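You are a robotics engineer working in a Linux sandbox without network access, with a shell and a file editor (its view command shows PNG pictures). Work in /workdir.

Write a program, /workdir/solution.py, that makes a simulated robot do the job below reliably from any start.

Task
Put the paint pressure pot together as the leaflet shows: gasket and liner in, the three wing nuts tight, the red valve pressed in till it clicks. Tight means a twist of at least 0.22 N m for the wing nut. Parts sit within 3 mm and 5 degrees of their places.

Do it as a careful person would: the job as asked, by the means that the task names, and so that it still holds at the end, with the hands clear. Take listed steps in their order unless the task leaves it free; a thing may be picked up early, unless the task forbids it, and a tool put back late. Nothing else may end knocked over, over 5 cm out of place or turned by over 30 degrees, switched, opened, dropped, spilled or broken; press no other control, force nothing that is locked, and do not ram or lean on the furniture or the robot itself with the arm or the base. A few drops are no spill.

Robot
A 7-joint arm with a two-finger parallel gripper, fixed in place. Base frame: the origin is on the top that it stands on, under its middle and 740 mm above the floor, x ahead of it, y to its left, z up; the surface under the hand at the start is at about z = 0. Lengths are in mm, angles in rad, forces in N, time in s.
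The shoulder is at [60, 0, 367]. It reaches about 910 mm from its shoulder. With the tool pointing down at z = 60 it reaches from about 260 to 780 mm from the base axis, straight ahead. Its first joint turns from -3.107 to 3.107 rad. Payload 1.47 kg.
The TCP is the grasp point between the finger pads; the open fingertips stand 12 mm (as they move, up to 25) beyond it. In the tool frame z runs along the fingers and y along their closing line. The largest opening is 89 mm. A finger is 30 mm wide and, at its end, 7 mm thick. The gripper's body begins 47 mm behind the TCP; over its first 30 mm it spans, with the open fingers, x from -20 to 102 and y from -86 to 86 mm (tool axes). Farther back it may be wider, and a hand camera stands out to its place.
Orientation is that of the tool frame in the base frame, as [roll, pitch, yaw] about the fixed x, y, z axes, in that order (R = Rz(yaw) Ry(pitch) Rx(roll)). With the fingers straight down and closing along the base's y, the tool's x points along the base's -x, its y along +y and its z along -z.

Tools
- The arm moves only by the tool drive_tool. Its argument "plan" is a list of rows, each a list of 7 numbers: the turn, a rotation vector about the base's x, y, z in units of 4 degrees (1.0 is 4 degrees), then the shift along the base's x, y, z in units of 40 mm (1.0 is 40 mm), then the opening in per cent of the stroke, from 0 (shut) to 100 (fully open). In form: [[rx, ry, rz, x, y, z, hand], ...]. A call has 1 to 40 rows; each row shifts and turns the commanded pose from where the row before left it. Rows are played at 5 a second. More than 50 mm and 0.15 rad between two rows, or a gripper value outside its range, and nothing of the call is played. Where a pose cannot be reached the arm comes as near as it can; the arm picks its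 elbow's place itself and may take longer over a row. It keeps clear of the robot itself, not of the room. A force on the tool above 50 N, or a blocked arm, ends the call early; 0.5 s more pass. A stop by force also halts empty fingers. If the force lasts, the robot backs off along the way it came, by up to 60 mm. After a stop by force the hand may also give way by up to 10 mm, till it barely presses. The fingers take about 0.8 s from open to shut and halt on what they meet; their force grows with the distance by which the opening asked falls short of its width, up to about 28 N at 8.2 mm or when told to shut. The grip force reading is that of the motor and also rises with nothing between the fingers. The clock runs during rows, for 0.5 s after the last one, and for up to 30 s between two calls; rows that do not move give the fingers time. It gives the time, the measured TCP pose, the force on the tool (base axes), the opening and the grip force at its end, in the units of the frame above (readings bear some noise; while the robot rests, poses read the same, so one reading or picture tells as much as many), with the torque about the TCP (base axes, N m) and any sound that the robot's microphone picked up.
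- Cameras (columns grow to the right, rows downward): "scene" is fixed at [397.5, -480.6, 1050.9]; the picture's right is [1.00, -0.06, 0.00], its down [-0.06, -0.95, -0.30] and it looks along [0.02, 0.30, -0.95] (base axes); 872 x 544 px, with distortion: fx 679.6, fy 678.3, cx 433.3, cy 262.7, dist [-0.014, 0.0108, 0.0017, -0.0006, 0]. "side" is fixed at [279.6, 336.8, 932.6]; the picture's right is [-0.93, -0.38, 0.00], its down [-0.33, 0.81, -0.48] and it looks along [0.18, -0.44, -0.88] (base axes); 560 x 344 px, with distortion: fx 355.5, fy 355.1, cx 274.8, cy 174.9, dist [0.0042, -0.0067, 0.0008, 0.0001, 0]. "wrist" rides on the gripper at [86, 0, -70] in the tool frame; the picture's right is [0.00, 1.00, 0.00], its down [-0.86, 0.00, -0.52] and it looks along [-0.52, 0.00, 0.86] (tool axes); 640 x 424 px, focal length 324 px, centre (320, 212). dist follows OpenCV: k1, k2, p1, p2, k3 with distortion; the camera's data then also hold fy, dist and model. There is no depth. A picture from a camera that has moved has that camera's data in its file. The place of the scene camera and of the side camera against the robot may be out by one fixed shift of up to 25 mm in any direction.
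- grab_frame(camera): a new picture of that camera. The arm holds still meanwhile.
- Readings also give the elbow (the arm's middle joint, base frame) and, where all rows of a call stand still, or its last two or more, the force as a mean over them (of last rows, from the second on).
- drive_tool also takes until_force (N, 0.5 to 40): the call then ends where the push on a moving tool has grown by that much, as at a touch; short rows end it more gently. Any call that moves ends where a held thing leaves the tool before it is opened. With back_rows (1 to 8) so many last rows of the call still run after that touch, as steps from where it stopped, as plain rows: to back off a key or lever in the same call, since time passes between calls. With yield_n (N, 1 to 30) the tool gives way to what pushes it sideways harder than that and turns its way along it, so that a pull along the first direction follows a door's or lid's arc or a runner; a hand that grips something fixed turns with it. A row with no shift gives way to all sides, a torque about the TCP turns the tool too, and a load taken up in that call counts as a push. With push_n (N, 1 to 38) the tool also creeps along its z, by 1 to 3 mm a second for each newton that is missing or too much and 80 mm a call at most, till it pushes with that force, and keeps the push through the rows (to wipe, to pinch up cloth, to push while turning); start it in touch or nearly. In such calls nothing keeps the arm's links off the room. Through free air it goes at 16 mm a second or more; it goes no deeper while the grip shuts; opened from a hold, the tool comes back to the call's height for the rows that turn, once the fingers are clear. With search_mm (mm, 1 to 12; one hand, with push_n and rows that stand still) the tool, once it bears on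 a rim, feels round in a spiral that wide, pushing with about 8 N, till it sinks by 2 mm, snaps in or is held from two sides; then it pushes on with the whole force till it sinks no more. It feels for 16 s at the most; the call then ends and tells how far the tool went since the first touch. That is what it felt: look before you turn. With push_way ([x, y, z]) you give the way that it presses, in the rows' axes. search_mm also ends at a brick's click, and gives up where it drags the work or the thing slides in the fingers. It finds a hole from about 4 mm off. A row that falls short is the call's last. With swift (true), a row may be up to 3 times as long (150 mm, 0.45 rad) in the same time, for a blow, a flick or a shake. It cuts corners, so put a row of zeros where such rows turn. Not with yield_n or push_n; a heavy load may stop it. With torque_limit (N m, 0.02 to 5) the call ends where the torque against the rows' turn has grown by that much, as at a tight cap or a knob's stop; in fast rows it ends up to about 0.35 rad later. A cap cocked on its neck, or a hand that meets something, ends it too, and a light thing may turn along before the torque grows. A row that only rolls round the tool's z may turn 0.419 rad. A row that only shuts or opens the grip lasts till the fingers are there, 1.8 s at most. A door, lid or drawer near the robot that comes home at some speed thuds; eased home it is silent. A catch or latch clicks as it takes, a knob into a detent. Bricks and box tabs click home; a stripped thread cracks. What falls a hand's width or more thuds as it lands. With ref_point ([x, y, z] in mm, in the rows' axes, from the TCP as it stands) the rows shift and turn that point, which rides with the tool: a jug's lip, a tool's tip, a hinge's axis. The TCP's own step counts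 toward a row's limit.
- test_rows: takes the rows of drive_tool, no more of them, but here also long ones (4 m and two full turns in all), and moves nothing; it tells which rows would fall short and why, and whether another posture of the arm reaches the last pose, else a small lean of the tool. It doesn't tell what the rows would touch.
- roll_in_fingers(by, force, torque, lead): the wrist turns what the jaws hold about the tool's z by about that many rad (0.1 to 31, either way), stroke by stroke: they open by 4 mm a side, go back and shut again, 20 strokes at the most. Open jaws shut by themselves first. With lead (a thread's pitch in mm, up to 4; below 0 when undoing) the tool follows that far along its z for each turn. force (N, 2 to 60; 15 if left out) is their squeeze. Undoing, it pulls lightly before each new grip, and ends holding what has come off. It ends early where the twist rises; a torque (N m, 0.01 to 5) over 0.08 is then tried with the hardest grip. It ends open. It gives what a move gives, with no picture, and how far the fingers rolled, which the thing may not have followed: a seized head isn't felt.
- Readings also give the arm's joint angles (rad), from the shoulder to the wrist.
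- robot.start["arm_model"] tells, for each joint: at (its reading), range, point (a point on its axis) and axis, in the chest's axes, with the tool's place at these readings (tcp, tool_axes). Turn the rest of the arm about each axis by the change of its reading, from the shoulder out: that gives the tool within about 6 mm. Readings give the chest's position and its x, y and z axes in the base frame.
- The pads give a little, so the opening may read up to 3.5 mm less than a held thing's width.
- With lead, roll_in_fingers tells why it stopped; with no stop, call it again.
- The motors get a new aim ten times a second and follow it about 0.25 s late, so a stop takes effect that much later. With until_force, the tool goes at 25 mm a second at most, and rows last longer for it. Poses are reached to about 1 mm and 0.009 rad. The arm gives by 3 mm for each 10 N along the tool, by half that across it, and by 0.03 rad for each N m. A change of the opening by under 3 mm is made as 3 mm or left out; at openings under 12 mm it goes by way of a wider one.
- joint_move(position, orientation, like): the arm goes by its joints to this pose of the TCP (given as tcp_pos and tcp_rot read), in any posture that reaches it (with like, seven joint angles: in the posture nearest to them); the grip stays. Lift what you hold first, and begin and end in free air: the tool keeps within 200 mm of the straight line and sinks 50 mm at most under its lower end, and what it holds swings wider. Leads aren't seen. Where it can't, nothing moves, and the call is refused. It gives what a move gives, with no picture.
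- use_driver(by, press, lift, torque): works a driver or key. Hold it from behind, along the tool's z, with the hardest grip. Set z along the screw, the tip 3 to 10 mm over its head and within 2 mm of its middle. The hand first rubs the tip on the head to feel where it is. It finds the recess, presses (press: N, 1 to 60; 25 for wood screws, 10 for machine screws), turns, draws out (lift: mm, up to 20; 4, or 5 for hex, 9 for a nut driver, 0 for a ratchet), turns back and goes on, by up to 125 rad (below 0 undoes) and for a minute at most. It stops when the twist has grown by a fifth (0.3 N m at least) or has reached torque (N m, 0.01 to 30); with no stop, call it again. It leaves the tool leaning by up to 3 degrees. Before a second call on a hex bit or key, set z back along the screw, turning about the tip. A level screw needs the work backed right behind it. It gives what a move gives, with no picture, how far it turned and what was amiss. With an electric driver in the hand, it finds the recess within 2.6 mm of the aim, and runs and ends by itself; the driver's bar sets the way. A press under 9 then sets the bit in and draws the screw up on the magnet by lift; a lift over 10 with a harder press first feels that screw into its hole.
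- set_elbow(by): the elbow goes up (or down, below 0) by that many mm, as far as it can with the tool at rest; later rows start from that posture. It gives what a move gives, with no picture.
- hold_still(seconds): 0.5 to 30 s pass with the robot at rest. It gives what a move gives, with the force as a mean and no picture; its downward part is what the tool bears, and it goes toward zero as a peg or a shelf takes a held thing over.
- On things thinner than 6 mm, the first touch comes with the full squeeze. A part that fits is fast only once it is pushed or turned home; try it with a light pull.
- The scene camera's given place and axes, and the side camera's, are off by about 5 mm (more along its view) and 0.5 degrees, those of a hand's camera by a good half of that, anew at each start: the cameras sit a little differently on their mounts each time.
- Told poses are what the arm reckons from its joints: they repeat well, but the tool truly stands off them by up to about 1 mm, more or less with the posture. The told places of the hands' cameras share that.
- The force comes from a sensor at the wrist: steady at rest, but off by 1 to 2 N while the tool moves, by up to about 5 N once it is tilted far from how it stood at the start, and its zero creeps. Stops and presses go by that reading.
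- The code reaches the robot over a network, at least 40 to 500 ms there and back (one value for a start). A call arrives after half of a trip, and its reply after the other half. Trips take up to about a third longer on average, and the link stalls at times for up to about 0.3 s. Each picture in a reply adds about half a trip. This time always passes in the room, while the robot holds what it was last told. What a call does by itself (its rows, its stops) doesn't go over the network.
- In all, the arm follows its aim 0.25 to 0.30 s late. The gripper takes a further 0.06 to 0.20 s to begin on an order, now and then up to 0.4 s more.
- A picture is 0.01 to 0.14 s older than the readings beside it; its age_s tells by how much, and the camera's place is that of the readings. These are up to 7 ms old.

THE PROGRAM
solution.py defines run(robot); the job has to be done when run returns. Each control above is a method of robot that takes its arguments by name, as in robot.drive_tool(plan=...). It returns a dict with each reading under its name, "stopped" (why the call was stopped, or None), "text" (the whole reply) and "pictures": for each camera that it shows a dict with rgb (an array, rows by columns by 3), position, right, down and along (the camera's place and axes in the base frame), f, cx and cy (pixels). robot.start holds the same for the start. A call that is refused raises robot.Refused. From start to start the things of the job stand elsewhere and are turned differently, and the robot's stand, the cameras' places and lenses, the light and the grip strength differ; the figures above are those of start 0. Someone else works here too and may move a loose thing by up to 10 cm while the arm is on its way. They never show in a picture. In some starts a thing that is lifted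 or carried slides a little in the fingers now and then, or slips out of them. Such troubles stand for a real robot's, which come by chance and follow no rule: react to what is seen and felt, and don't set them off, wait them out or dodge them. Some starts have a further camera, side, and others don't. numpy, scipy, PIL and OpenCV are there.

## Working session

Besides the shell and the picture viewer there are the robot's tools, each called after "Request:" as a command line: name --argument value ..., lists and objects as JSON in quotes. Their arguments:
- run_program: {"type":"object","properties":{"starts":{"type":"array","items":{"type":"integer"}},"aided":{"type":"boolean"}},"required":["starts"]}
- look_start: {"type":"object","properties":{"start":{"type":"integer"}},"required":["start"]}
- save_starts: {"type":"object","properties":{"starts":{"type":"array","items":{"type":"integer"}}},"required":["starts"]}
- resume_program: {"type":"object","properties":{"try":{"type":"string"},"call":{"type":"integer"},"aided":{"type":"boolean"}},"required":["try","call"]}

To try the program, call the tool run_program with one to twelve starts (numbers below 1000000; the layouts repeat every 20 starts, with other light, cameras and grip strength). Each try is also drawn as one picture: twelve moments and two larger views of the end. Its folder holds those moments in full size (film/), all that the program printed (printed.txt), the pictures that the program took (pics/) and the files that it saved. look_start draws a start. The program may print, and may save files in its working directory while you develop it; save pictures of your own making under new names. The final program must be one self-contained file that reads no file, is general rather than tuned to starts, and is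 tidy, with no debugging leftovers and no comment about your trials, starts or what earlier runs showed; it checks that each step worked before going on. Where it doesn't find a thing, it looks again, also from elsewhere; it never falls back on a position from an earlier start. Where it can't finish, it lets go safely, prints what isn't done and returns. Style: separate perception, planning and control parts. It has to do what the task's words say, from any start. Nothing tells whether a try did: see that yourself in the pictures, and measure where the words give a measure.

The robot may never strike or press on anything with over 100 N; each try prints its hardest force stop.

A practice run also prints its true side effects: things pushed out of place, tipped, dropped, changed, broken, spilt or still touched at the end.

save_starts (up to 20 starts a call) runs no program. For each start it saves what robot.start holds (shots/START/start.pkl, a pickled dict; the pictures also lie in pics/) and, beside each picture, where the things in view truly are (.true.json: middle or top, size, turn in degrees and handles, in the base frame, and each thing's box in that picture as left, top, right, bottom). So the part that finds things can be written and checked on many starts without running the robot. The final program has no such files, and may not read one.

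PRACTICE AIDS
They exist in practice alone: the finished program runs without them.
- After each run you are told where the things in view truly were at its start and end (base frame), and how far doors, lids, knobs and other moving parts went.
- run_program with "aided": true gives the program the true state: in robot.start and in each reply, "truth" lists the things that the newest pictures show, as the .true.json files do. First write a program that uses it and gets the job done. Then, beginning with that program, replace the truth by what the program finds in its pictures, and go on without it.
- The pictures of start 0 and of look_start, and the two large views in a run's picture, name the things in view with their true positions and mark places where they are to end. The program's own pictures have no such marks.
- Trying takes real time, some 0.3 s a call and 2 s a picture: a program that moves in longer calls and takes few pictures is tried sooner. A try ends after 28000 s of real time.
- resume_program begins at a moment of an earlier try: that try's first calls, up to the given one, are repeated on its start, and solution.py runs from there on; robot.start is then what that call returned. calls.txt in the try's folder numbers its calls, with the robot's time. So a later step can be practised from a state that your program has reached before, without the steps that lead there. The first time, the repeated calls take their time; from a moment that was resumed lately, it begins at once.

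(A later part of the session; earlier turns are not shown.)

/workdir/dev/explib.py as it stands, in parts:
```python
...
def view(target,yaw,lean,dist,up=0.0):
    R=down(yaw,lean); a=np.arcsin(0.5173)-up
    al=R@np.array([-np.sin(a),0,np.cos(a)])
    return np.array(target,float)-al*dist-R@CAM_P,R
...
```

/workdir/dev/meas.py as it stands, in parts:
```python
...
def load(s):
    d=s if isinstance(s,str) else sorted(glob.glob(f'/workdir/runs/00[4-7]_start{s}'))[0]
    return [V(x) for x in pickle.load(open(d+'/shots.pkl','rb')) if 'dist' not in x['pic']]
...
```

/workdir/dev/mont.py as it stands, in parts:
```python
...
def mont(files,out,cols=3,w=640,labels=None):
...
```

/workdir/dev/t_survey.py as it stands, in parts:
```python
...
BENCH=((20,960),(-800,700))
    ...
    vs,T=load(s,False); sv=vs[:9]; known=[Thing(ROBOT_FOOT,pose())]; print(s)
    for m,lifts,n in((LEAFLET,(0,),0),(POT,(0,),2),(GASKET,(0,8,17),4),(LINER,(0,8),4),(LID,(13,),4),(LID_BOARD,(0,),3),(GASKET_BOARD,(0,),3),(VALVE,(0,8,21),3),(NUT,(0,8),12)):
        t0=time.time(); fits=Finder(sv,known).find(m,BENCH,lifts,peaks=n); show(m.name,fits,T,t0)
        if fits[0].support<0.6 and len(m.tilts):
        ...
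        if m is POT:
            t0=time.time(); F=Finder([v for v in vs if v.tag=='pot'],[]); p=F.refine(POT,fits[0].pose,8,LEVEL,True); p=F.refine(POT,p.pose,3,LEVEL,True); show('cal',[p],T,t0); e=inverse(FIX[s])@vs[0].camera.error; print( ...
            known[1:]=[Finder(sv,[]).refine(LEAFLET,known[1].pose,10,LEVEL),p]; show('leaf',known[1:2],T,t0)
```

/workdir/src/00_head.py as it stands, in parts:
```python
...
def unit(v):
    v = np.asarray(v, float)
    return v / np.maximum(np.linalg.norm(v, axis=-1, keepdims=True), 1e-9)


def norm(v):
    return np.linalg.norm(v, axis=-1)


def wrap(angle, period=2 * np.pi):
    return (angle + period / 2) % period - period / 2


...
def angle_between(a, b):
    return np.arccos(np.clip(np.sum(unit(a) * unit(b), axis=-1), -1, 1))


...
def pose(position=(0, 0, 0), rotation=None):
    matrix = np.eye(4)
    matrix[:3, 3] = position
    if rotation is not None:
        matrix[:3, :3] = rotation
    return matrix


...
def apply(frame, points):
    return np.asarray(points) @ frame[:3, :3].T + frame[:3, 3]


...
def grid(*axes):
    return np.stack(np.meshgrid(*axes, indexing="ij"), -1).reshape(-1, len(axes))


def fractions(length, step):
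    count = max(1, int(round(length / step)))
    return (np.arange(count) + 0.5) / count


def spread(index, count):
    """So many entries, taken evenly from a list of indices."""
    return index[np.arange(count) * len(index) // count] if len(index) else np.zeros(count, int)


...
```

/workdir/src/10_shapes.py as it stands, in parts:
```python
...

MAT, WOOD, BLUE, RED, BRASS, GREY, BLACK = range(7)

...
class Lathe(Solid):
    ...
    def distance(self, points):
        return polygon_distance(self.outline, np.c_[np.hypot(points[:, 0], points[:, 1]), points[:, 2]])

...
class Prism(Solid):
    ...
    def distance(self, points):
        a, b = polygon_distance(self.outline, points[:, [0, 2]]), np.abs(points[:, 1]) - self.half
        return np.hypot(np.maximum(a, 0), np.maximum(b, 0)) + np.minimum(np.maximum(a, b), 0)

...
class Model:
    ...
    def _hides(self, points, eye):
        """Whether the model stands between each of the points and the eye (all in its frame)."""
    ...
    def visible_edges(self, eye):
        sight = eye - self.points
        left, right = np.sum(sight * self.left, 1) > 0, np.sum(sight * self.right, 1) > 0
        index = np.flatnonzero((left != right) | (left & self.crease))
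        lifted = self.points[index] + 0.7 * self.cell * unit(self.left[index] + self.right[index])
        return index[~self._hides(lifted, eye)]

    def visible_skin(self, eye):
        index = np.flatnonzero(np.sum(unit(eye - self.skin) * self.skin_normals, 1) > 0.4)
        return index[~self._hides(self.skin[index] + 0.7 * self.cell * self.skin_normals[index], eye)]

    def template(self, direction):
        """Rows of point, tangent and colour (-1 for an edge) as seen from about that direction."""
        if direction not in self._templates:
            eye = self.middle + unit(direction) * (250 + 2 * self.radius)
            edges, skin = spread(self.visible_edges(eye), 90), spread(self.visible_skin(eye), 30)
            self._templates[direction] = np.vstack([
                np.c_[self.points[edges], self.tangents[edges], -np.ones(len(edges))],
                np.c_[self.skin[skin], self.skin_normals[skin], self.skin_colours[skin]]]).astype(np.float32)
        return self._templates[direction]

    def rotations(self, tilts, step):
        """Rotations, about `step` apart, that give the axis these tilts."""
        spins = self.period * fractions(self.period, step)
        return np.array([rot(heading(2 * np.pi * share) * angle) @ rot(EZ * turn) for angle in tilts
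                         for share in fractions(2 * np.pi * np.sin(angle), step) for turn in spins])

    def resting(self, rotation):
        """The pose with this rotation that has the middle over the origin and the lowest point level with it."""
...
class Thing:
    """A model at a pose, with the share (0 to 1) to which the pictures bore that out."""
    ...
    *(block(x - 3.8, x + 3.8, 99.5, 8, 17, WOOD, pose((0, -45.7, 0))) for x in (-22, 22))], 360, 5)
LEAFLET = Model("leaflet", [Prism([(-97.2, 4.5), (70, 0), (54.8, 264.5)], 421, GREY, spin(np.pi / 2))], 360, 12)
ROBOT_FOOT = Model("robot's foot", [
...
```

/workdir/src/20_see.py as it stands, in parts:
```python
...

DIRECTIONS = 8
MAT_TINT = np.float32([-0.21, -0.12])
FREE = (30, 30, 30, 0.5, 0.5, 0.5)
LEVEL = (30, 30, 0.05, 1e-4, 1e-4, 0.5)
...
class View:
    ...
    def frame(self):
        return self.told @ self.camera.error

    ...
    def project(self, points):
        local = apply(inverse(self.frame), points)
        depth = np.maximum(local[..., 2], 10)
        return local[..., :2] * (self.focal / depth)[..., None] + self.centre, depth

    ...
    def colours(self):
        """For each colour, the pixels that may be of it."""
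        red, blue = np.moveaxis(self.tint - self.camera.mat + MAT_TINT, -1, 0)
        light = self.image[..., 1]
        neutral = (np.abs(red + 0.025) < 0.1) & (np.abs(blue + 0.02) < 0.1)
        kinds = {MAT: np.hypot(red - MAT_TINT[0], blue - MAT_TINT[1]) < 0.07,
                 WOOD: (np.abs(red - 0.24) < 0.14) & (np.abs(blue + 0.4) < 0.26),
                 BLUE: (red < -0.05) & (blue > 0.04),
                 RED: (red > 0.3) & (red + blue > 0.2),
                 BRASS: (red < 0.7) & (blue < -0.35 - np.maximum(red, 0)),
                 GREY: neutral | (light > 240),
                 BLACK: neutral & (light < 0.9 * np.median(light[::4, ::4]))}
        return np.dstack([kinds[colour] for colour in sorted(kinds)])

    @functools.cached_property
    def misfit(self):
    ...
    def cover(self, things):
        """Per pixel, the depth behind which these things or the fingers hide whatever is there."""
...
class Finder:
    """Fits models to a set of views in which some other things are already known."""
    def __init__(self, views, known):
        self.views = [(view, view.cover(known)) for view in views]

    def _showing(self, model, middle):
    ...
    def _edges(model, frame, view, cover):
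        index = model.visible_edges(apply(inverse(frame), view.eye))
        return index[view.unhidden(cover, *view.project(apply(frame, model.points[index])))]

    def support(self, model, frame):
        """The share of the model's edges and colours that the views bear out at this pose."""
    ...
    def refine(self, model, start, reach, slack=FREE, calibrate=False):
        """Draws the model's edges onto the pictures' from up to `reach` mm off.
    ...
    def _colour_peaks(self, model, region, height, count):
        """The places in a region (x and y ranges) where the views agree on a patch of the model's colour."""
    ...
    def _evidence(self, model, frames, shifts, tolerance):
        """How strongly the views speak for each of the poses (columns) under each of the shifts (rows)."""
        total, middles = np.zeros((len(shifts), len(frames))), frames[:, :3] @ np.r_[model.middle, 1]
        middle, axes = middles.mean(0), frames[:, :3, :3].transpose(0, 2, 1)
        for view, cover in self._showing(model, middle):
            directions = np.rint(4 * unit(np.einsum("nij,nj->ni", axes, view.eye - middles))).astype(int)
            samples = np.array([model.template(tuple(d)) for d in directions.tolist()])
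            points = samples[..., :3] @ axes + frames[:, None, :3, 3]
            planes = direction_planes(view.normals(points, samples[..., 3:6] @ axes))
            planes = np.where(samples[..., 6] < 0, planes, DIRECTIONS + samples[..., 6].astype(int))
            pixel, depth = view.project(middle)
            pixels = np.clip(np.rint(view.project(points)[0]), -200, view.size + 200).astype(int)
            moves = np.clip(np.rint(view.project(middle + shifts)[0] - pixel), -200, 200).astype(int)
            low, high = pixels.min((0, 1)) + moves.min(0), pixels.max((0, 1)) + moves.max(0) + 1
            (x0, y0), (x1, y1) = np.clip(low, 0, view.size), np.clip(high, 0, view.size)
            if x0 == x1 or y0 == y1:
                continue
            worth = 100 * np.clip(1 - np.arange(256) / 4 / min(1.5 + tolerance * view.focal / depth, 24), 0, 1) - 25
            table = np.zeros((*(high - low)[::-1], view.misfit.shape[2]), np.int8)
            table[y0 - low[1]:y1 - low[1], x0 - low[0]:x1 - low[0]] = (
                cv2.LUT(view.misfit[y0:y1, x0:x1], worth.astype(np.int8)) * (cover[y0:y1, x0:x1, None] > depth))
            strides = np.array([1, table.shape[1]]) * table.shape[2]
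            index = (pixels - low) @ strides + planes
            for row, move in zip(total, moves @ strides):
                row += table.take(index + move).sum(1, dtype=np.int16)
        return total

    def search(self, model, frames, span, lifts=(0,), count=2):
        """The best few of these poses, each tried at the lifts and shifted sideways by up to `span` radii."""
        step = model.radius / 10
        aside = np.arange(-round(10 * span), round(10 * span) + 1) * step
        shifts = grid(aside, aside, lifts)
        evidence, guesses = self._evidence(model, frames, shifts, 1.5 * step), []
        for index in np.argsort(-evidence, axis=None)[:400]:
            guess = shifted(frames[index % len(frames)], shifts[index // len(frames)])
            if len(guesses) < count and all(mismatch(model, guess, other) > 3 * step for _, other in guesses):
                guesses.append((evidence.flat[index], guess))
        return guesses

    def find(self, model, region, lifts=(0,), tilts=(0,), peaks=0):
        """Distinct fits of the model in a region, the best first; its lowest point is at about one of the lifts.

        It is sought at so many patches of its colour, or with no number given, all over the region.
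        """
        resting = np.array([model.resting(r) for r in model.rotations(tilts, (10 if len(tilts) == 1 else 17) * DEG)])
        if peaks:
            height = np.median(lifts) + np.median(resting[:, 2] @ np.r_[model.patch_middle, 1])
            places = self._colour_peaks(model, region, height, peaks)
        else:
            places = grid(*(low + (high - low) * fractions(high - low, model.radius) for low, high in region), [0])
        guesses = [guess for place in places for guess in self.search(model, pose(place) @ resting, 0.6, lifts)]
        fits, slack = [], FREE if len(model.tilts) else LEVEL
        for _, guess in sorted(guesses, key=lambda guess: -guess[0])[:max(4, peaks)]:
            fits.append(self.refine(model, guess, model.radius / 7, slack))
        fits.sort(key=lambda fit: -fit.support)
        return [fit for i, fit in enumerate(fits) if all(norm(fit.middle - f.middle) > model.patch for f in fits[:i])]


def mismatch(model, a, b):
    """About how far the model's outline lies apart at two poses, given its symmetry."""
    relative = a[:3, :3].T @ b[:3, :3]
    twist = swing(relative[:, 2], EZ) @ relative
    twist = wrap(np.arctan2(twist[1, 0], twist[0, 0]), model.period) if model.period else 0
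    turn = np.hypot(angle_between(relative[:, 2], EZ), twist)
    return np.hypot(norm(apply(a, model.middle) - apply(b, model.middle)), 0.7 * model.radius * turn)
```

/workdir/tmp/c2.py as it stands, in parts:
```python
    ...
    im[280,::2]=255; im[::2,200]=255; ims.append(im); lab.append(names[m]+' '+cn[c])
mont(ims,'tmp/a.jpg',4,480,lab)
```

```bash
cd /workdir && python3 - <<'EOF'
s=open('src/20_see.py').read()
s=s.replace('''                 BLACK: neutral & (light < 0.9 * np.median(light[::4, ::4]))}
''','''                 BLACK: neutral & (light < 0.9 * np.median(light[::4, ::4]))}
        inked = (cv2.morphologyEx(light, cv2.MORPH_BLACKHAT, np.ones((7, 7))) > 0.15 * light + 5).astype(np.float32)
        kinds[PRINT] = (kinds[GREY] | kinds[BLUE]) & (cv2.blur(inked, (41, 41)) > 0.02)
''')
s=s.replace('''        self.views = [(view, view.cover(known)) for view in views]
''','''        self.views, self.known = [(view, view.cover(known)) for view in views], known
''')
s=s.replace('''            fits.append(self.refine(model, guess, model.radius / 7, slack))
        fits.sort(key=lambda fit: -fit.support)
        return [fit for i, fit in enumerate(fits) if all(norm(fit.middle - f.middle) > model.patch for f in fits[:i])]
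''','''            nearby = pose(apply(guess, model.middle) * [1, 1, 0]) @ resting
            nearby = nearby[angle_between(nearby[:, :3, 2], guess[:3, 2]) < 20 * DEG]
            guess = self.search(model, nearby, 0.3, lifts)[0][1]
            if all(mismatch(model, guess, fit.pose) > model.radius / 7 for fit in fits):
                fits.append(self.refine(model, guess, model.radius / 7, slack))
        fits = sorted((fit for fit in fits if not self._clashes(fit)), key=lambda fit: -fit.support)
        return [fit for i, fit in enumerate(fits) if all(norm(fit.middle - f.middle) > model.radius for f in fits[:i])]

    def _clashes(self, fit):
        core = apply(fit.pose, fit.model.skin - 0.5 * fit.model.step * fit.model.skin_normals)
        return any(np.mean(thing.distance(core) < 0) > 0.3 for thing in self.known)
''')
open('src/20_see.py','w').write(s)
s=open('src/10_shapes.py').read()
s=s.replace("GREY, BLACK = range(7)","GREY, BLACK, PRINT = range(8)").replace("[(-97.2, 4.5), (70, 0), (54.8, 264.5)], 421, GREY","[(-97.2, 4.5), (70, 0), (54.8, 264.5)], 421, PRINT")
open('src/10_shapes.py','w').write(s)
s=open('dev/t_survey.py').read()
s=s.replace("(LEAFLET,(0,),0)","(LEAFLET,(0,),3)").replace("if v.tag=='pot'","if v.tag in('pot','survey')")
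open('dev/t_survey.py','w').write(s)
EOF
cat > dev/all.sh <<'EOF'
python3 $1 12 20 21 22 23 24 25 26 27 28 > /workdir/tmp/o1 2>&1 &  python3 $1 29 30 31 33 34 35 36 37 38 39 > /workdir/tmp/o2 2>&1; wait
cat /workdir/tmp/o1 /workdir/tmp/o2 | awk '/^[0-9]/{s=$1;next}{print $1,$2,s,$0}' | sed 's/  */ /g' | sort -s -k1,1 | cut -d' ' -f3- | cut -c1-${2:-110}
EOF
sh dev/all.sh dev/t_survey.py | grep -v " pot \| cal \|liner\|gasket [01]"
```

```text
38 File "/workdir/dev/t_survey.py", line 13, in <module>
38 IndexError: list index out of range
38 Traceback (most recent call last):
12 [ 0.06 0.25 -0.6 ] [ 0.02 -0.02 0.05]
20 [ 0.11 0.09 -0.6 ] [-0.02 -0.08 0.32]
21 [ 0.23 0.24 -0.34] [ 0.04 -0.07 0.07]
22 [ 0.07 0.16 -0.53] [ 0. -0.03 0.08]
24 [ 0.19 -0.01 -0.55] [-0.04 -0.05 -0.04]
27 [ 0.09 0.09 -0.56] [-0.01 -0.02 0.01]
28 [ 0.01 0.14 -0.76] [-0.02 -0.02 0.05]
30 [ 0.05 0.09 -0.48] [-0.01 -0.01 -0. ]
34 [ 0.03 0.22 -0.44] [ 0.03 -0.01 0.01]
36 [ 0. 0.14 -0.53] [-0. 0.01 -0.03]
37 [-0.02 0.19 -0.49] [ 0.01 0.01 -0.02]
38 [-0.03 -0.15 -0.5 ] [-0.08 0.03 -0.24]
25 [-0.04 -0.01 -0.47] [-0.03 0.01 -0.02]
35 [-0.11 -0.18 -0.63] [-0.12 0.03 -0.06]
31 [-0.14 0.03 -0.59] [-0.03 0.04 -0. ]
26 [-0.19 -0.14 -0.56] [-0.07 0.07 -0.16]
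29 [-0.19 0.16 -0.38] [ 0. 0.06 -0.09]
23 [-0.25 0.08 -0.43] [-0.02 0.09 -0.18]
33 [-0.32 0.04 -0.42] [-0.02 0.1 -0.18]
12 any 5.4s 0.84/17T180 0.37/13T8 0.25/231T96 0.21/275T7
20 any 4.3s 0.56/2 0.54/2 0.47/1 0.47/1 0.38/494T91 0.31/858T6 0.31/255T25 0.28/532T88 0.27/857T8 0.27/506T11 
27 any 3.1s 0.34/442T92 0.29/71 0.21/524T91
35 any 3.9s 0.68/1T57 0.37/325T54 0.24/881T74 0.22/22 0.12/421
38 any 2.6s 0.19/76T74 0.19/1039T101 0.10/399 0.07/426T8 0.07/338T19
12 gasket board 0.9s 0.79/1
20 gasket board 0.8s 0.83/1
21 gasket board 0.7s 0.78/1
22 gasket board 0.6s 0.84/1
23 gasket board 0.8s 0.78/1
24 gasket board 0.7s 0.78/1
25 gasket board 0.8s 0.80/1
26 gasket board 0.8s 0.80/1
27 gasket board 0.6s 0.77/0
28 gasket board 0.7s 0.76/1
29 gasket board 0.9s 0.78/2
30 gasket board 0.9s 0.80/1
31 gasket board 0.8s 0.83/1
33 gasket board 0.7s 0.80/1
34 gasket board 0.8s 0.79/1
35 gasket board 0.7s 0.80/2
36 gasket board 0.8s 0.79/1
37 gasket board 0.8s 0.77/1
38 gasket board 0.7s 
38 if fits[0].support<0.6 and len(m.tilts):
12 leaf 2.7s 0.26/960
20 leaf 2.8s 0.24/567
21 leaf 2.7s 0.24/566
22 leaf 2.5s 0.20/300
23 leaf 2.7s 0.20/366
24 leaf 2.5s 0.90/2
25 leaf 2.7s 0.17/567
26 leaf 2.7s 0.26/570
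27 leaf 2.5s 0.24/558
28 leaf 2.4s 0.25/520
29 leaf 2.8s 0.92/1
30 leaf 2.6s 0.18/371
31 leaf 2.8s 0.37/368
33 leaf 2.6s 0.39/571
34 leaf 2.6s 0.21/533
35 leaf 2.9s 0.37/577
36 leaf 2.5s 0.29/567
37 leaf 2.7s 0.27/589
38 leaf 2.4s 0.12/474
12 leaflet 2.9s 0.25/958 0.17/539
20 leaflet 3.3s 0.25/567 0.18/969
21 leaflet 3.0s 0.25/569
22 leaflet 2.7s 0.22/301 0.12/982
23 leaflet 2.6s 0.20/367
24 leaflet 1.6s 0.77/1 0.00/1282
25 leaflet 3.2s 0.20/564 0.15/1041 0.02/538
26 leaflet 2.7s 0.27/569 0.13/1035 0.04/666
27 leaflet 2.0s 0.23/560 0.00/1192
28 leaflet 2.2s 0.22/518 0.15/1000
29 leaflet 3.1s 0.75/2 0.09/772
30 leaflet 2.2s 0.18/372 0.09/1004
31 leaflet 3.1s 0.38/368 0.07/1079
33 leaflet 3.2s 0.34/569 0.07/995
34 leaflet 2.3s 0.21/533 0.16/966
35 leaflet 2.8s 0.33/577 0.14/981
36 leaflet 2.6s 0.30/565 0.22/815
37 leaflet 2.9s 0.24/587
38 leaflet 3.1s 0.12/472 0.04/780
12 lid 0.8s 0.37/13T8 0.21/275T7
12 lid board 1.1s 0.96/1 0.21/636
20 lid 0.7s 0.84/1
20 lid board 0.8s 0.83/1 0.19/635
21 lid 0.7s 0.79/2 0.17/504T6
21 lid board 0.9s 0.93/1 0.34/620
22 lid 0.7s 0.82/1 0.23/512
22 lid board 0.7s 0.84/1 0.50/587
23 lid 0.6s 0.79/17 0.19/421
23 lid board 1.1s 0.92/1 0.31/658
24 lid 0.5s 0.81/2 0.09/495T13
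24 lid board 0.9s 0.86/1 0.49/632
25 lid 0.5s 0.81/1 0.18/419T7
25 lid board 0.8s 0.91/2 0.30/685
26 lid 0.6s 0.83/2 0.18/478T8
26 lid board 0.9s 0.92/2 0.23/654
27 lid 0.8s 0.29/71
27 lid board 0.6s 0.93/1 0.34/583
28 lid 0.5s 0.81/2 0.22/328T6
28 lid board 1.0s 0.87/2 0.31/634
29 lid 0.6s 0.75/1 0.08/434
29 lid board 1.1s 0.88/1 0.31/680
30 lid 0.5s 0.83/1 0.19/492
30 lid board 0.9s 0.88/1 0.44/497
31 lid 0.8s 0.83/1 0.18/503T8
31 lid board 0.7s 0.86/0 0.40/627
33 lid 0.6s 0.84/1 0.21/373T6
33 lid board 0.8s 0.88/1 0.29/643
34 lid 0.7s 0.81/1 0.19/446
34 lid board 1.2s 0.88/1 0.33/602
35 lid 0.6s 0.22/22 0.12/421
35 lid board 0.7s 0.95/2 0.41/660
36 lid 0.8s 0.80/2 0.22/420
36 lid board 1.1s 0.90/1 0.29/593
37 lid 0.8s 0.78/1 0.22/496T11
37 lid board 0.9s 0.86/0 0.34/667
38 lid 0.5s 0.10/399 0.07/426T8 0.07/338T19
38 lid board 0.8s 0.31/563
12 valve 0.9s 0.77/1 0.27/296
20 valve 1.0s 0.73/2 0.27/1067T11 0.23/1050T13
21 valve 1.0s 0.71/2 0.19/872T7
22 valve 1.0s 0.70/1 0.20/281
23 valve 1.1s 0.76/1 0.21/411 0.18/430
24 valve 0.8s 0.77/2
25 valve 1.0s 0.84/1 0.43/1251T18
26 valve 1.0s 0.86/2 0.10/1158
27 valve 0.8s 0.79/1 0.18/588T7
28 valve 0.8s 0.80/2 0.23/136
29 valve 1.0s 0.72/2 0.21/1087T13
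30 valve 1.1s 0.71/2 0.30/1018
31 valve 1.0s 0.88/0 0.23/355T6 0.20/405
33 valve 0.9s 0.77/1 0.35/1060T6
34 valve 1.1s 0.82/1 0.18/1109 0.09/1097
35 valve 0.9s 0.69/2 0.24/357 0.17/369
36 valve 1.1s 0.80/1 0.29/119
37 valve 1.1s 0.82/1 0.24/972T10
12 wing nut 1.5s 0.72/1 0.71/6 0.68/1 0.40/325T12 0.26/448T11 0.26/589T6
20 wing nut 1.6s 0.56/2 0.47/1 0.31/858T6 0.27/506T11 0.26/520 0.23/1139T10 0.22/555T11
21 wing nut 1.7s 0.73/2 0.68/2 0.66/1 0.32/381T7 0.27/288 0.25/364 0.24/347T13
22 wing nut 1.6s 0.69/1 0.65/1 0.40/190 0.27/452 0.27/363 0.27/181T8 0.25/318
23 wing nut 1.5s 0.75/1 0.74/1 0.72/1 0.32/315T8 0.25/436T6 0.22/589T11
24 wing nut 1.5s 0.68/1 0.64/1 0.51/1 0.29/281T11 0.26/657 0.25/632
25 wing nut 1.6s 0.71/2 0.70/2 0.56/1 0.36/315 0.29/331 0.25/434
26 wing nut 1.4s 0.68/2 0.63/1 0.57/2 0.41/177T14 0.28/333T8 0.25/569 0.20/500
27 wing nut 1.2s 0.70/1 0.64/3 0.60/1 0.33/210T14 0.24/522T6 0.23/586T7
28 wing nut 1.3s 0.72/3 0.67/2 0.64/2 0.37/313T9 0.29/545T10 0.25/397T10
29 wing nut 1.6s 0.67/2 0.66/2 0.58/2 0.30/280 0.17/941T7
30 wing nut 1.7s 0.68/1 0.61/1 0.56/1 0.33/336 0.26/469 0.24/530T14 0.21/451
31 wing nut 1.6s 0.65/3T10 0.36/159 0.34/426T22 0.28/226T12 0.25/344T10 0.23/285T8
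33 wing nut 1.4s 0.69/1 0.66/1 0.63/1 0.40/280T15 0.33/380 0.27/253T9
34 wing nut 1.9s 0.70/1 0.63/2 0.62/1 0.30/437T9 0.27/345T7 0.27/504
35 wing nut 1.4s 0.72/2 0.71/1 0.68/2 0.20/410 0.19/477T16
36 wing nut 1.8s 0.67/1 0.66/1 0.38/279 0.33/580T6 0.29/358
37 wing nut 1.6s 0.62/1 0.62/1 0.52/6 0.31/458T9 0.29/684T6 0.27/476 0.25/582T12
~~~~^^^
```

```bash
cd /workdir && cat > tmp/d.py <<'EOF'
import sys; sys.path.insert(0,'dev')
from t_survey import *
vs,T=load(20,False); sv=vs[:9]; F=Finder(sv,[Thing(ROBOT_FOOT,pose())]); L=[t for t in T if t.model is LEAFLET][0]
print(L.pose[:3,3],LEAFLET.patch,LEAFLET.patch_middle,LEAFLET.radius,F._colour_peaks(LEAFLET,BENCH,100,5))
fits=F.find(LEAFLET,BENCH,peaks=3)
for f in fits+[L]: print(f.pose[:3,3],f.pose[:2,0],F._evidence(LEAFLET,f.pose[None],np.zeros((1,3)),40),F.support(LEAFLET,f.pose))
ims=[]
for v in sv:
    im=v.rgb[:,:,::-1].copy(); im[v.colours[...,PRINT],2]=255
    for t,c in((L,(0,255,0)),(fits[0],(255,0,0))):
        for p in v.project(apply(t.pose,LEAFLET.points[F._edges(LEAFLET,t.pose,v,v.cover([]))]))[0]: cv2.circle(im,tuple(p.astype(int).tolist()),2,c,-1)
    ims.append(im[::-1,::-1])
mont(ims,'tmp/a.jpg',3,520)
EOF
python3 tmp/d.py
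```

```text
[732.  47.   0.] 167.71374994090004 [  0.    10.72 102.2 ] 262.6671907071372 [[ 774.71   80.5     0.  ]
 [ 103.86  164.35    0.  ]
 [  20.   -254.93    0.  ]
 [ 103.86 -800.      0.  ]]
[744.37  -0.83  -0.  ] [-0.59  0.81] [[11964.]] 0.25
[  39.95 -335.13    0.  ] [-0.71  0.7 ] [[2988.]] 0.1820308611249378
[732.  47.   0.] [ 0.64 -0.77] [[11560.]] 0.37034883720930234
```

View /workdir/tmp/a.jpg

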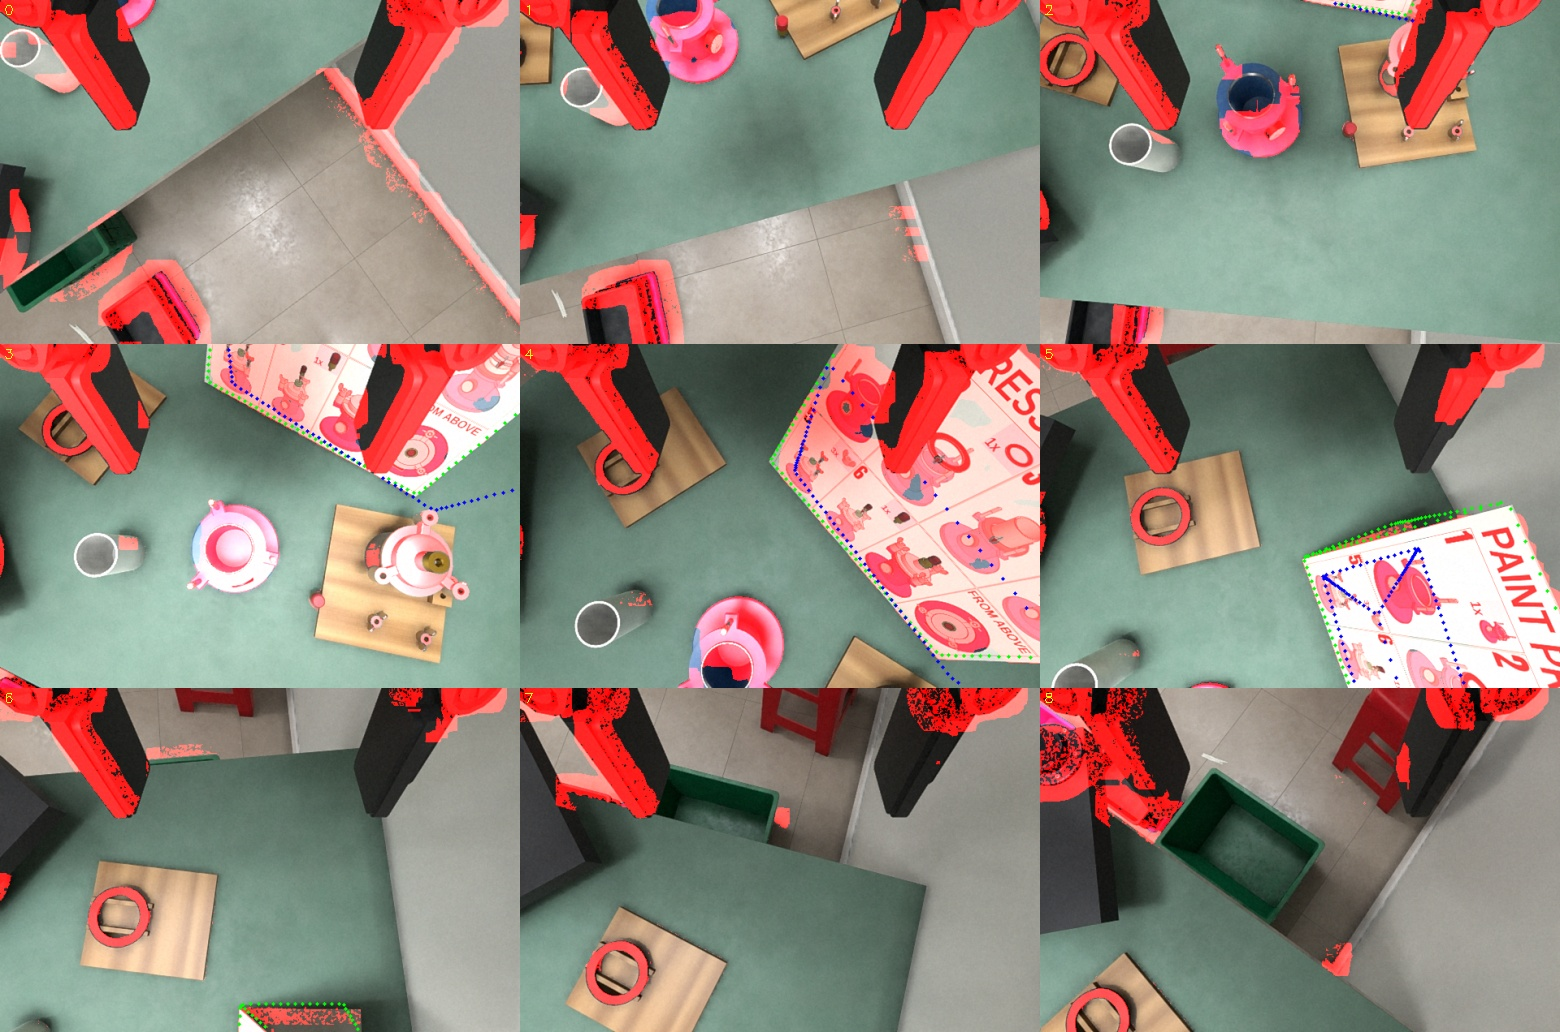

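```bash
cd /workdir && python3 - <<'EOF'
s=open('src/10_shapes.py').read()
a=s.index('    def template('); b=s.index('    def rotations(')
s=s[:a]+'''    def template(self, direction):
        """Rows of point, tangent and colour as seen from about that direction: edges, faces, and a rim around."""
        if direction not in self._templates:
            eye = self.middle + unit(direction) * (250 + 2 * self.radius)
            edges, skin = spread(self.visible_edges(eye), EDGE_SAMPLES), spread(self.visible_skin(eye), FACE_SAMPLES)
            rays = unit(self.points[edges] - eye)
            aside = 0.2 * self.radius * unit(np.cross(rays, self.tangents[edges]))
            rim = np.vstack([self.points[edges] + aside, self.points[edges] - aside])
            behind = eye + unit(rim - eye) * (norm(eye - self.middle) + self.radius)
            rim = rim[spread(np.flatnonzero(~self._hides(behind, eye)), RIM_SAMPLES)]
            self._templates[direction] = np.vstack([
                np.c_[self.points[edges], self.tangents[edges], np.zeros(len(edges))],
                np.c_[self.skin[skin], self.skin_normals[skin], self.skin_colours[skin]],
                np.c_[rim, unit(rim), np.full(len(rim), self.colour)]]).astype(np.float32)
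        return self._templates[direction]

'''+s[b:]
s=s.replace("PRINT = range(8)\n","PRINT = range(8)\nEDGE_SAMPLES, FACE_SAMPLES, RIM_SAMPLES = 80, 25, 25\n")
open('src/10_shapes.py','w').write(s)
s=open('src/20_see.py').read()
s=s.replace("planes = np.where(samples[..., 6] < 0, planes, DIRECTIONS + samples[..., 6].astype(int))","planes[:, EDGE_SAMPLES:] = DIRECTIONS + samples[:, EDGE_SAMPLES:, 6]")
s=s.replace('''                row += table.take(index + move).sum(1, dtype=np.int16)
''','''                found = table.take(index + move)
                row += found[:, :-RIM_SAMPLES].sum(1, dtype=np.int16) - found[:, -RIM_SAMPLES:].sum(1, dtype=np.int16)
''')
s=s.replace('''        step = model.radius / 10
        aside = np.arange(-round(10 * span), round(10 * span) + 1) * step
''','''        step = span * model.radius / 6
        aside = np.arange(-6, 7) * step
''')
open('src/20_see.py','w').write(s)
EOF
sh dev/all.sh dev/t_survey.py | grep -v " pot \| cal \|liner\|gasket [01]\|\[\|leaf "
```

```text
12 any 6.0s 0.84/17T180 0.24/27 0.24/223T135 0.19/214T8
20 any 5.3s 0.54/2 0.54/2 0.50/337 0.48/1 0.48/1 0.46/495T85 0.43/335T77 0.42/323T82 0.41/251T81 0.36/158 0.31
27 any 4.2s 0.34/278T133 0.33/442T92 0.28/279 0.17/392
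35 any 4.7s 0.68/1T57 0.33/365T51 0.24/6 0.08/401T8
12 gasket board 1.1s 0.79/1
20 gasket board 1.0s 0.83/1
21 gasket board 0.9s 0.78/1
22 gasket board 0.9s 0.83/1
23 gasket board 1.0s 0.78/1
24 gasket board 0.6s 0.78/1
25 gasket board 0.9s 0.80/1
26 gasket board 0.9s 0.80/1
27 gasket board 0.8s 0.77/0
28 gasket board 0.9s 0.76/1
29 gasket board 1.0s 0.78/2
30 gasket board 0.9s 0.80/1
31 gasket board 0.9s 0.83/1
33 gasket board 0.9s 0.80/1
34 gasket 2.2s 0.86/1 0.18/152T13
34 gasket board 0.9s 0.79/1
35 gasket board 0.8s 0.80/2
36 gasket board 0.8s 0.79/1
37 gasket board 0.9s 0.77/1
38 gasket board 0.9s 0.77/2
39 gasket board 0.7s 0.80/0
12 leaflet 3.1s 0.70/2 0.14/948
20 leaflet 3.5s 0.27/313 0.06/960
21 leaflet 3.0s 0.82/6
22 leaflet 3.2s 0.25/555 0.04/1000
23 leaflet 3.0s 0.70/4 0.07/520
24 leaflet 2.1s 0.77/1 0.05/1120 0.00/1427
25 leaflet 3.0s 0.36/325 0.15/971
26 leaflet 2.9s 0.29/568 0.05/487
27 leaflet 1.7s 0.22/528 0.00/1429
28 leaflet 2.8s 0.40/319 0.19/984
29 leaflet 2.8s 0.75/2 0.09/939
30 leaflet 2.2s 0.23/574 0.14/1004
31 leaflet 3.3s 0.45/571 0.07/1025
33 leaflet 3.2s 0.50/331 0.18/575 0.17/995
34 leaflet 2.3s 0.92/3 0.17/958
35 leaflet 2.5s 0.61/3 0.19/973
36 leaflet 2.4s 0.74/1 0.23/811 0.10/929
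37 leaflet 3.0s 0.77/1 0.08/376
38 leaflet 3.5s 0.26/553 0.17/846
39 leaflet 3.0s 0.27/329 0.10/966
12 lid 0.8s 0.24/27 0.19/214T8
12 lid board 1.3s 0.96/1 0.39/587
20 lid 0.6s 0.84/1 0.14/908T19
20 lid board 1.0s 0.84/1 0.45/568
21 lid 0.6s 0.79/2 0.19/396T24 0.08/413T7
21 lid board 1.1s 0.93/1 0.45/580
22 lid 0.8s 0.82/1 0.19/523
22 lid board 0.9s 0.84/1 0.50/587
23 lid 0.6s 0.79/17 0.16/465T12
23 lid board 1.0s 0.93/1 0.42/608
24 lid 0.4s 0.81/2 0.29/999
24 lid board 0.6s 0.86/1 0.49/632
25 lid 0.6s 0.81/1 0.21/310
25 lid board 1.0s 0.91/2 0.41/634
26 lid 0.5s 0.83/2 0.13/335T37
26 lid board 1.3s 0.92/2 0.36/631
27 lid 1.1s 0.28/279 0.17/392
27 lid board 0.8s 0.93/1 0.42/539
28 lid 0.6s 0.81/2 0.14/498
28 lid board 0.9s 0.87/2 0.31/634
29 lid 0.6s 0.75/1 0.15/312T14
29 lid board 1.3s 0.88/1 0.44/629
30 lid 0.7s 0.83/1
30 lid board 1.0s 0.89/1 0.44/497
31 lid 0.9s 0.83/1 0.09/732 0.08/844
31 lid board 1.0s 0.86/0 0.53/576
33 lid 0.6s 0.84/1 0.19/469T10
33 lid board 0.9s 0.88/1 0.45/598
34 lid 0.5s 0.81/1 0.08/413T15
34 lid board 0.9s 0.88/1 0.42/554
35 lid 0.7s 0.24/6 0.08/401T8
35 lid board 0.9s 0.95/2 0.40/660
36 lid 0.5s 0.80/2 0.25/399T45 0.08/430T7
36 lid board 0.7s 0.90/1 0.36/544
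37 lid 0.6s 0.78/1 0.06/432T13
37 lid board 0.9s 0.86/0 0.44/657
38 lid 0.6s 0.78/2 0.24/382T45 0.06/320
38 lid board 1.1s 0.86/2 0.31/563
39 lid 0.6s 0.81/1 0.17/444
39 lid board 0.7s 0.93/1 0.37/572
12 valve 1.0s 0.79/1 0.24/1090T7
20 valve 1.0s 0.73/2 0.31/324T6
21 valve 1.1s 0.71/2 0.18/872T7
22 valve 0.9s 0.71/1
23 valve 1.2s 0.76/1 0.19/896T13
24 valve 0.6s 0.77/2
25 valve 1.1s 0.84/1 0.24/305T8
26 valve 1.1s 0.86/3 0.45/375
27 valve 1.0s 0.81/1
28 valve 1.2s 0.81/2 0.24/135T12
29 valve 1.0s 0.73/3 0.30/1086T19
30 valve 1.0s 0.69/1 0.29/1018
31 valve 0.9s 0.88/0
33 valve 1.0s 0.77/1 0.26/308T11
34 valve 1.1s 0.82/1 0.10/1079T8
35 valve 1.0s 0.70/2 0.20/738T9 0.20/751T11
36 valve 1.0s 0.80/1 0.17/833 0.17/835T6
37 valve 1.1s 0.81/1 0.18/971T16
38 valve 1.1s 0.73/2 0.26/1050
39 valve 1.0s 0.83/1 0.48/232T7
12 wing nut 1.5s 0.72/1 0.72/6 0.68/1 0.26/238 0.22/326T12 0.19/203T6 0.17/284 0.17/224
20 wing nut 1.7s 0.54/2 0.50/337 0.48/1 0.36/158 0.31/250T18 0.23/497
21 wing nut 1.5s 0.73/2 0.68/2 0.66/1 0.34/410 0.00/384 0.00/329 0.00/359
22 wing nut 1.8s 0.69/1 0.68/4 0.65/1 0.27/287T14 0.26/461T9 0.23/310 0.20/377T7
23 wing nut 1.3s 0.74/1 0.74/1 0.71/1 0.50/528 0.00/317 0.00/295
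24 wing nut 1.3s 0.69/1 0.65/1 0.47/4 0.35/979 0.23/661 0.22/638T6 0.21/281 0.19/706
25 wing nut 1.7s 0.71/2 0.71/2 0.51/3 0.50/439 0.44/471T6 0.43/450 0.36/315T6 0.34/287T11
26 wing nut 1.7s 0.68/2T6 0.64/1 0.57/2 0.29/177 0.29/536T7 0.23/569T10
27 wing nut 1.7s 0.70/1 0.65/3 0.61/1 0.35/218T12 0.34/305T7 0.31/329T13 0.26/376T8
28 wing nut 1.7s 0.72/3 0.67/2 0.64/2 0.34/340T6 0.29/310T9 0.26/532T7
29 wing nut 1.8s 0.67/2 0.65/2 0.58/2 0.29/353T14 0.26/279T11 0.18/941T8
30 wing nut 1.7s 0.68/1 0.61/1 0.56/1 0.31/328T6 0.29/540 0.29/472 0.26/395
31 wing nut 1.4s 0.65/3T10 0.60/1 0.54/3 0.38/433T7 0.17/500T14
33 wing nut 1.6s 0.69/1 0.66/1 0.63/1 0.42/284T7 0.42/409T9 0.42/276T9 0.38/280 0.25/383T17
34 wing nut 1.7s 0.70/1 0.63/2 0.62/1 0.20/578T11 0.00/291
35 wing nut 1.7s 0.73/2 0.72/1 0.68/2 0.20/408T13 0.11/106T10 0.00/393
36 wing nut 1.6s 0.67/1 0.66/1 0.39/6T11 0.28/450 0.21/975T6 0.18/466
37 wing nut 1.5s 0.62/1 0.62/1 0.53/4 0.40/191T9 0.38/203T8 0.34/221 0.00/370
38 wing nut 1.9s 0.71/2 0.66/3 0.66/6 0.38/468 0.33/510T14 0.26/889T7 0.24/896 0.24/363T9
39 wing nut 1.6s 0.72/1 0.70/2 0.65/5 0.35/186T9 0.30/106 0.29/274T7
```

```bash
cd /workdir && python3 - <<'EOF'
s=open('src/20_see.py').read()
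a=s.index('    def search('); b=s.index('    def _clashes')
s=s[:a]+'''    def _guesses(self, model, frames, span, lifts, count):
        """The best few unlike poses among these, each tried at the lifts and shifted sideways by up to `span`."""
        aside = np.linspace(-span, span, 13)
        shifts = grid(aside, aside, lifts)
        evidence, guesses = self._evidence(model, frames, shifts, span / 4), []
        frames, evidence = frames.copy(), np.c_[evidence.max(0), shifts[evidence.argmax(0)]]
        frames[:, :3, 3] += evidence[:, 1:]
        while len(frames) and len(guesses) < count:
            best = evidence[:, 0].argmax()
            guesses.append((evidence[best, 0] * 0.9 ** len(guesses), frames[best]))
            unlike = mismatch(model, frames, frames[best]) > 0.35 * model.radius
            frames, evidence = frames[unlike], evidence[unlike]
        return guesses

    def find(self, model, region, lifts=(0,), tilts=(0,), peaks=0, wanted=1):
        """Distinct fits of the model in a region, the best first; its lowest point is at about one of the lifts.

        It is sought at so many patches of its colour, or with no number given, all over the region.
        """
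        resting = np.array([model.resting(r) for r in model.rotations(tilts, (10 if len(tilts) == 1 else 17) * DEG)])
        if peaks:
            height = np.median(lifts) + np.median(resting[:, 2] @ np.r_[model.patch_middle, 1])
            places = self._colour_peaks(model, region, height, peaks)
        else:
            places = grid(*(low + (high - low) * fractions(high - low, model.radius) for low, high in region), [0])
        guesses = [guess for place in places
                   for guess in self._guesses(model, pose(place) @ resting, 0.6 * model.radius, lifts, 6)]
        fits, slack = [], FREE if len(model.tilts) else LEVEL
        for _, guess in sorted(guesses, key=lambda guess: -guess[0])[:8 * wanted]:
            middle, sure = apply(guess, model.middle), [fit for fit in fits if fit.support > SURE]
            if len(sure) < wanted and all(norm(middle - fit.middle) > model.radius for fit in sure):
                nearby = pose(middle * [1, 1, 0]) @ resting
                nearby = nearby[turn_between(model, nearby, guess) < 22 * DEG]
                (_, guess), = self._guesses(model, nearby, 0.25 * model.radius, lifts, 1)
                fit = self.refine(model, guess, model.radius / 7, slack)
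                fits += [] if self._clashes(fit) else [fit]
        fits.sort(key=lambda fit: -fit.support)
        return [fit for i, fit in enumerate(fits) if all(norm(fit.middle - f.middle) > model.radius for f in fits[:i])]

'''+s[b:]
a=s.index('def mismatch')
s=s[:a]+'''def turn_between(model, frames, frame):
    """The angle between each of some poses and another one, given the model's symmetry."""
    r = frame[:3, :3].T @ frames[..., :3, :3]
    twist = np.arctan2(r[..., 1, 0] - r[..., 0, 1], r[..., 0, 0] + r[..., 1, 1])
    return np.hypot(np.arccos(np.clip(r[..., 2, 2], -1, 1)), wrap(twist, model.period) if model.period else 0)


def mismatch(model, frames, frame):
    """About how far the model's outline at each of some poses lies from that at another one."""
    shift = norm((frames - frame) @ np.r_[model.middle, 1])
    return np.hypot(shift, 0.7 * model.radius * turn_between(model, frames, frame))
'''
s=s.replace("DIRECTIONS = 8\n","DIRECTIONS = 8\nSURE = 0.62\n")
open('src/20_see.py','w').write(s)
s=open('dev/t_survey.py').read()
s=s.replace("peaks=n)","peaks=n,wanted=3 if m is NUT else 1)")
open('dev/t_survey.py','w').write(s)
EOF
sh dev/all.sh dev/t_survey.py | grep -v " pot \| cal \|gasket\|\[\|leaf \|board"
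```

```text
12 any 4.6s 0.84/17T180 0.26/232T13 0.24/27 0.15/532T12
20 any 5.7s 0.57/2 0.57/2 0.48/1 0.48/1 0.34/254T31 0.32/253T6 0.30/858T11 0.30/858T7 0.28/531T88 0.14/602T100
27 any 2.8s 0.47/19T61 0.28/1260T93 0.28/71 0.27/1125T47 0.25/1093 0.25/385 0.10/1262T9
35 any 4.5s 0.68/1T57 0.24/6 0.17/330 0.08/397
12 leaflet 3.1s 0.70/2
20 leaflet 3.2s 0.64/4
21 leaflet 2.7s 0.82/6
22 leaflet 3.1s 0.77/3 0.09/967
23 leaflet 2.5s 0.70/4 0.11/514
24 leaflet 1.5s 0.73/2
25 leaflet 3.4s 0.87/2
26 leaflet 2.4s 0.63/1
27 leaflet 1.8s 0.81/7
28 leaflet 2.3s 0.74/5
29 leaflet 2.5s 0.75/2
30 leaflet 2.6s 0.29/382 0.11/995
31 leaflet 3.5s 0.41/569 0.07/1076
33 leaflet 3.3s 0.86/1 0.18/576 0.09/998
34 leaflet 2.3s 0.92/3
35 leaflet 2.7s 0.61/3 0.18/974
36 leaflet 2.7s 0.74/1
37 leaflet 2.8s 0.77/1
38 leaflet 2.7s 0.80/5
39 leaflet 3.1s 0.87/4 0.07/931
12 lid 1.1s 0.26/232T13 0.24/27 0.15/532T12
20 lid 0.4s 0.84/1
21 lid 0.4s 0.79/2
22 lid 0.4s 0.82/1
23 lid 0.4s 0.79/17
24 lid 0.3s 0.81/2
25 lid 0.3s 0.81/1
26 lid 0.3s 0.83/2
27 lid 0.9s 0.28/71 0.25/1093 0.25/385 0.10/1262T9
28 lid 0.4s 0.81/2
29 lid 0.4s 0.75/1
30 lid 0.5s 0.83/1
31 lid 0.5s 0.83/1
33 lid 0.4s 0.84/1
34 lid 0.4s 0.81/1
35 lid 1.0s 0.24/6 0.17/330 0.08/397
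36 lid 0.4s 0.80/2
37 lid 0.4s 0.78/1
38 lid 0.4s 0.78/2
39 lid 0.4s 0.81/1
12 liner 0.4s 0.92/1
20 liner 0.4s 0.88/1
21 liner 0.5s 0.92/1
22 liner 0.5s 0.88/1
23 liner 0.3s 0.89/2T9
24 liner 0.5s 0.89/1
25 liner 0.4s 0.90/1
26 liner 0.5s 0.89/1
27 liner 0.4s 0.91/1
28 liner 0.5s 0.80/1T9
29 liner 0.4s 0.90/2
30 liner 0.5s 0.92/1
31 liner 0.5s 0.90/0
33 liner 0.5s 0.90/0
34 liner 0.4s 0.71/5T8
35 liner 0.4s 0.90/2
36 liner 0.5s 0.91/1T10
37 liner 0.4s 0.90/0
38 liner 0.4s 0.86/2
39 liner 0.4s 0.91/1
12 valve 0.8s 0.78/1
20 valve 1.0s 0.72/2
21 valve 0.9s 0.71/2
22 valve 0.9s 0.70/1
23 valve 0.9s 0.77/1
24 valve 0.9s 0.77/1
25 valve 0.9s 0.84/1
26 valve 0.8s 0.87/2
27 valve 0.9s 0.80/1
28 valve 0.9s 0.80/2
29 valve 0.8s 0.74/2
30 valve 1.0s 0.70/1
31 valve 0.8s 0.88/0
33 valve 0.9s 0.77/1
34 valve 0.8s 0.82/1
35 valve 0.9s 0.68/2
36 valve 0.9s 0.80/1
37 valve 0.9s 0.82/1
38 valve 0.8s 0.73/2
39 valve 0.9s 0.83/1
12 wing nut 1.1s 0.72/1 0.70/4 0.68/1
20 wing nut 2.3s 0.57/2 0.48/1 0.32/253T6 0.30/858T11 0.14/590 0.13/329T12 0.00/296
21 wing nut 1.0s 0.73/2 0.68/2 0.66/1
22 wing nut 1.0s 0.69/1 0.68/4 0.65/1
23 wing nut 0.9s 0.75/1 0.74/1 0.70/1
24 wing nut 1.8s 0.68/1 0.65/1 0.51/1 0.35/980 0.29/281T10 0.28/317 0.25/664 0.24/644 0.19/706
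25 wing nut 1.8s 0.71/2 0.70/2 0.51/3 0.19/320T10 0.15/376T20 0.13/342T19 0.12/353T20 0.00/351
26 wing nut 1.5s 0.68/2 0.64/1 0.57/2 0.27/536T6 0.25/162T13 0.22/565T10 0.20/587T11
27 wing nut 1.7s 0.70/1 0.65/3 0.61/1 0.44/220T13 0.38/540T8 0.16/871T8
28 wing nut 1.0s 0.73/3 0.66/2 0.64/2
29 wing nut 1.7s 0.67/2 0.65/2 0.58/2 0.29/352T14 0.26/279T12 0.18/941T7
30 wing nut 2.1s 0.68/1 0.61/1 0.56/1 0.47/512T7 0.37/358T8 0.33/336 0.32/381 0.32/315T6
31 wing nut 1.6s 0.65/3T10 0.63/2 0.54/3 0.33/433T7 0.09/500
33 wing nut 1.3s 0.69/1 0.66/1 0.63/1
34 wing nut 1.0s 0.70/1 0.63/2 0.62/1
35 wing nut 1.2s 0.72/2 0.71/1 0.68/2
36 wing nut 1.8s 0.66/1 0.66/1 0.45/7T12 0.27/244T12 0.27/450T7 0.19/981T12 0.15/465T6
37 wing nut 1.8s 0.63/1 0.62/1 0.53/4 0.40/191T8 0.39/214 0.36/245 0.30/176 0.13/178T20 0.00/370
38 wing nut 1.0s 0.71/2 0.66/8 0.65/3
39 wing nut 1.1s 0.73/1 0.70/1 0.65/5
```

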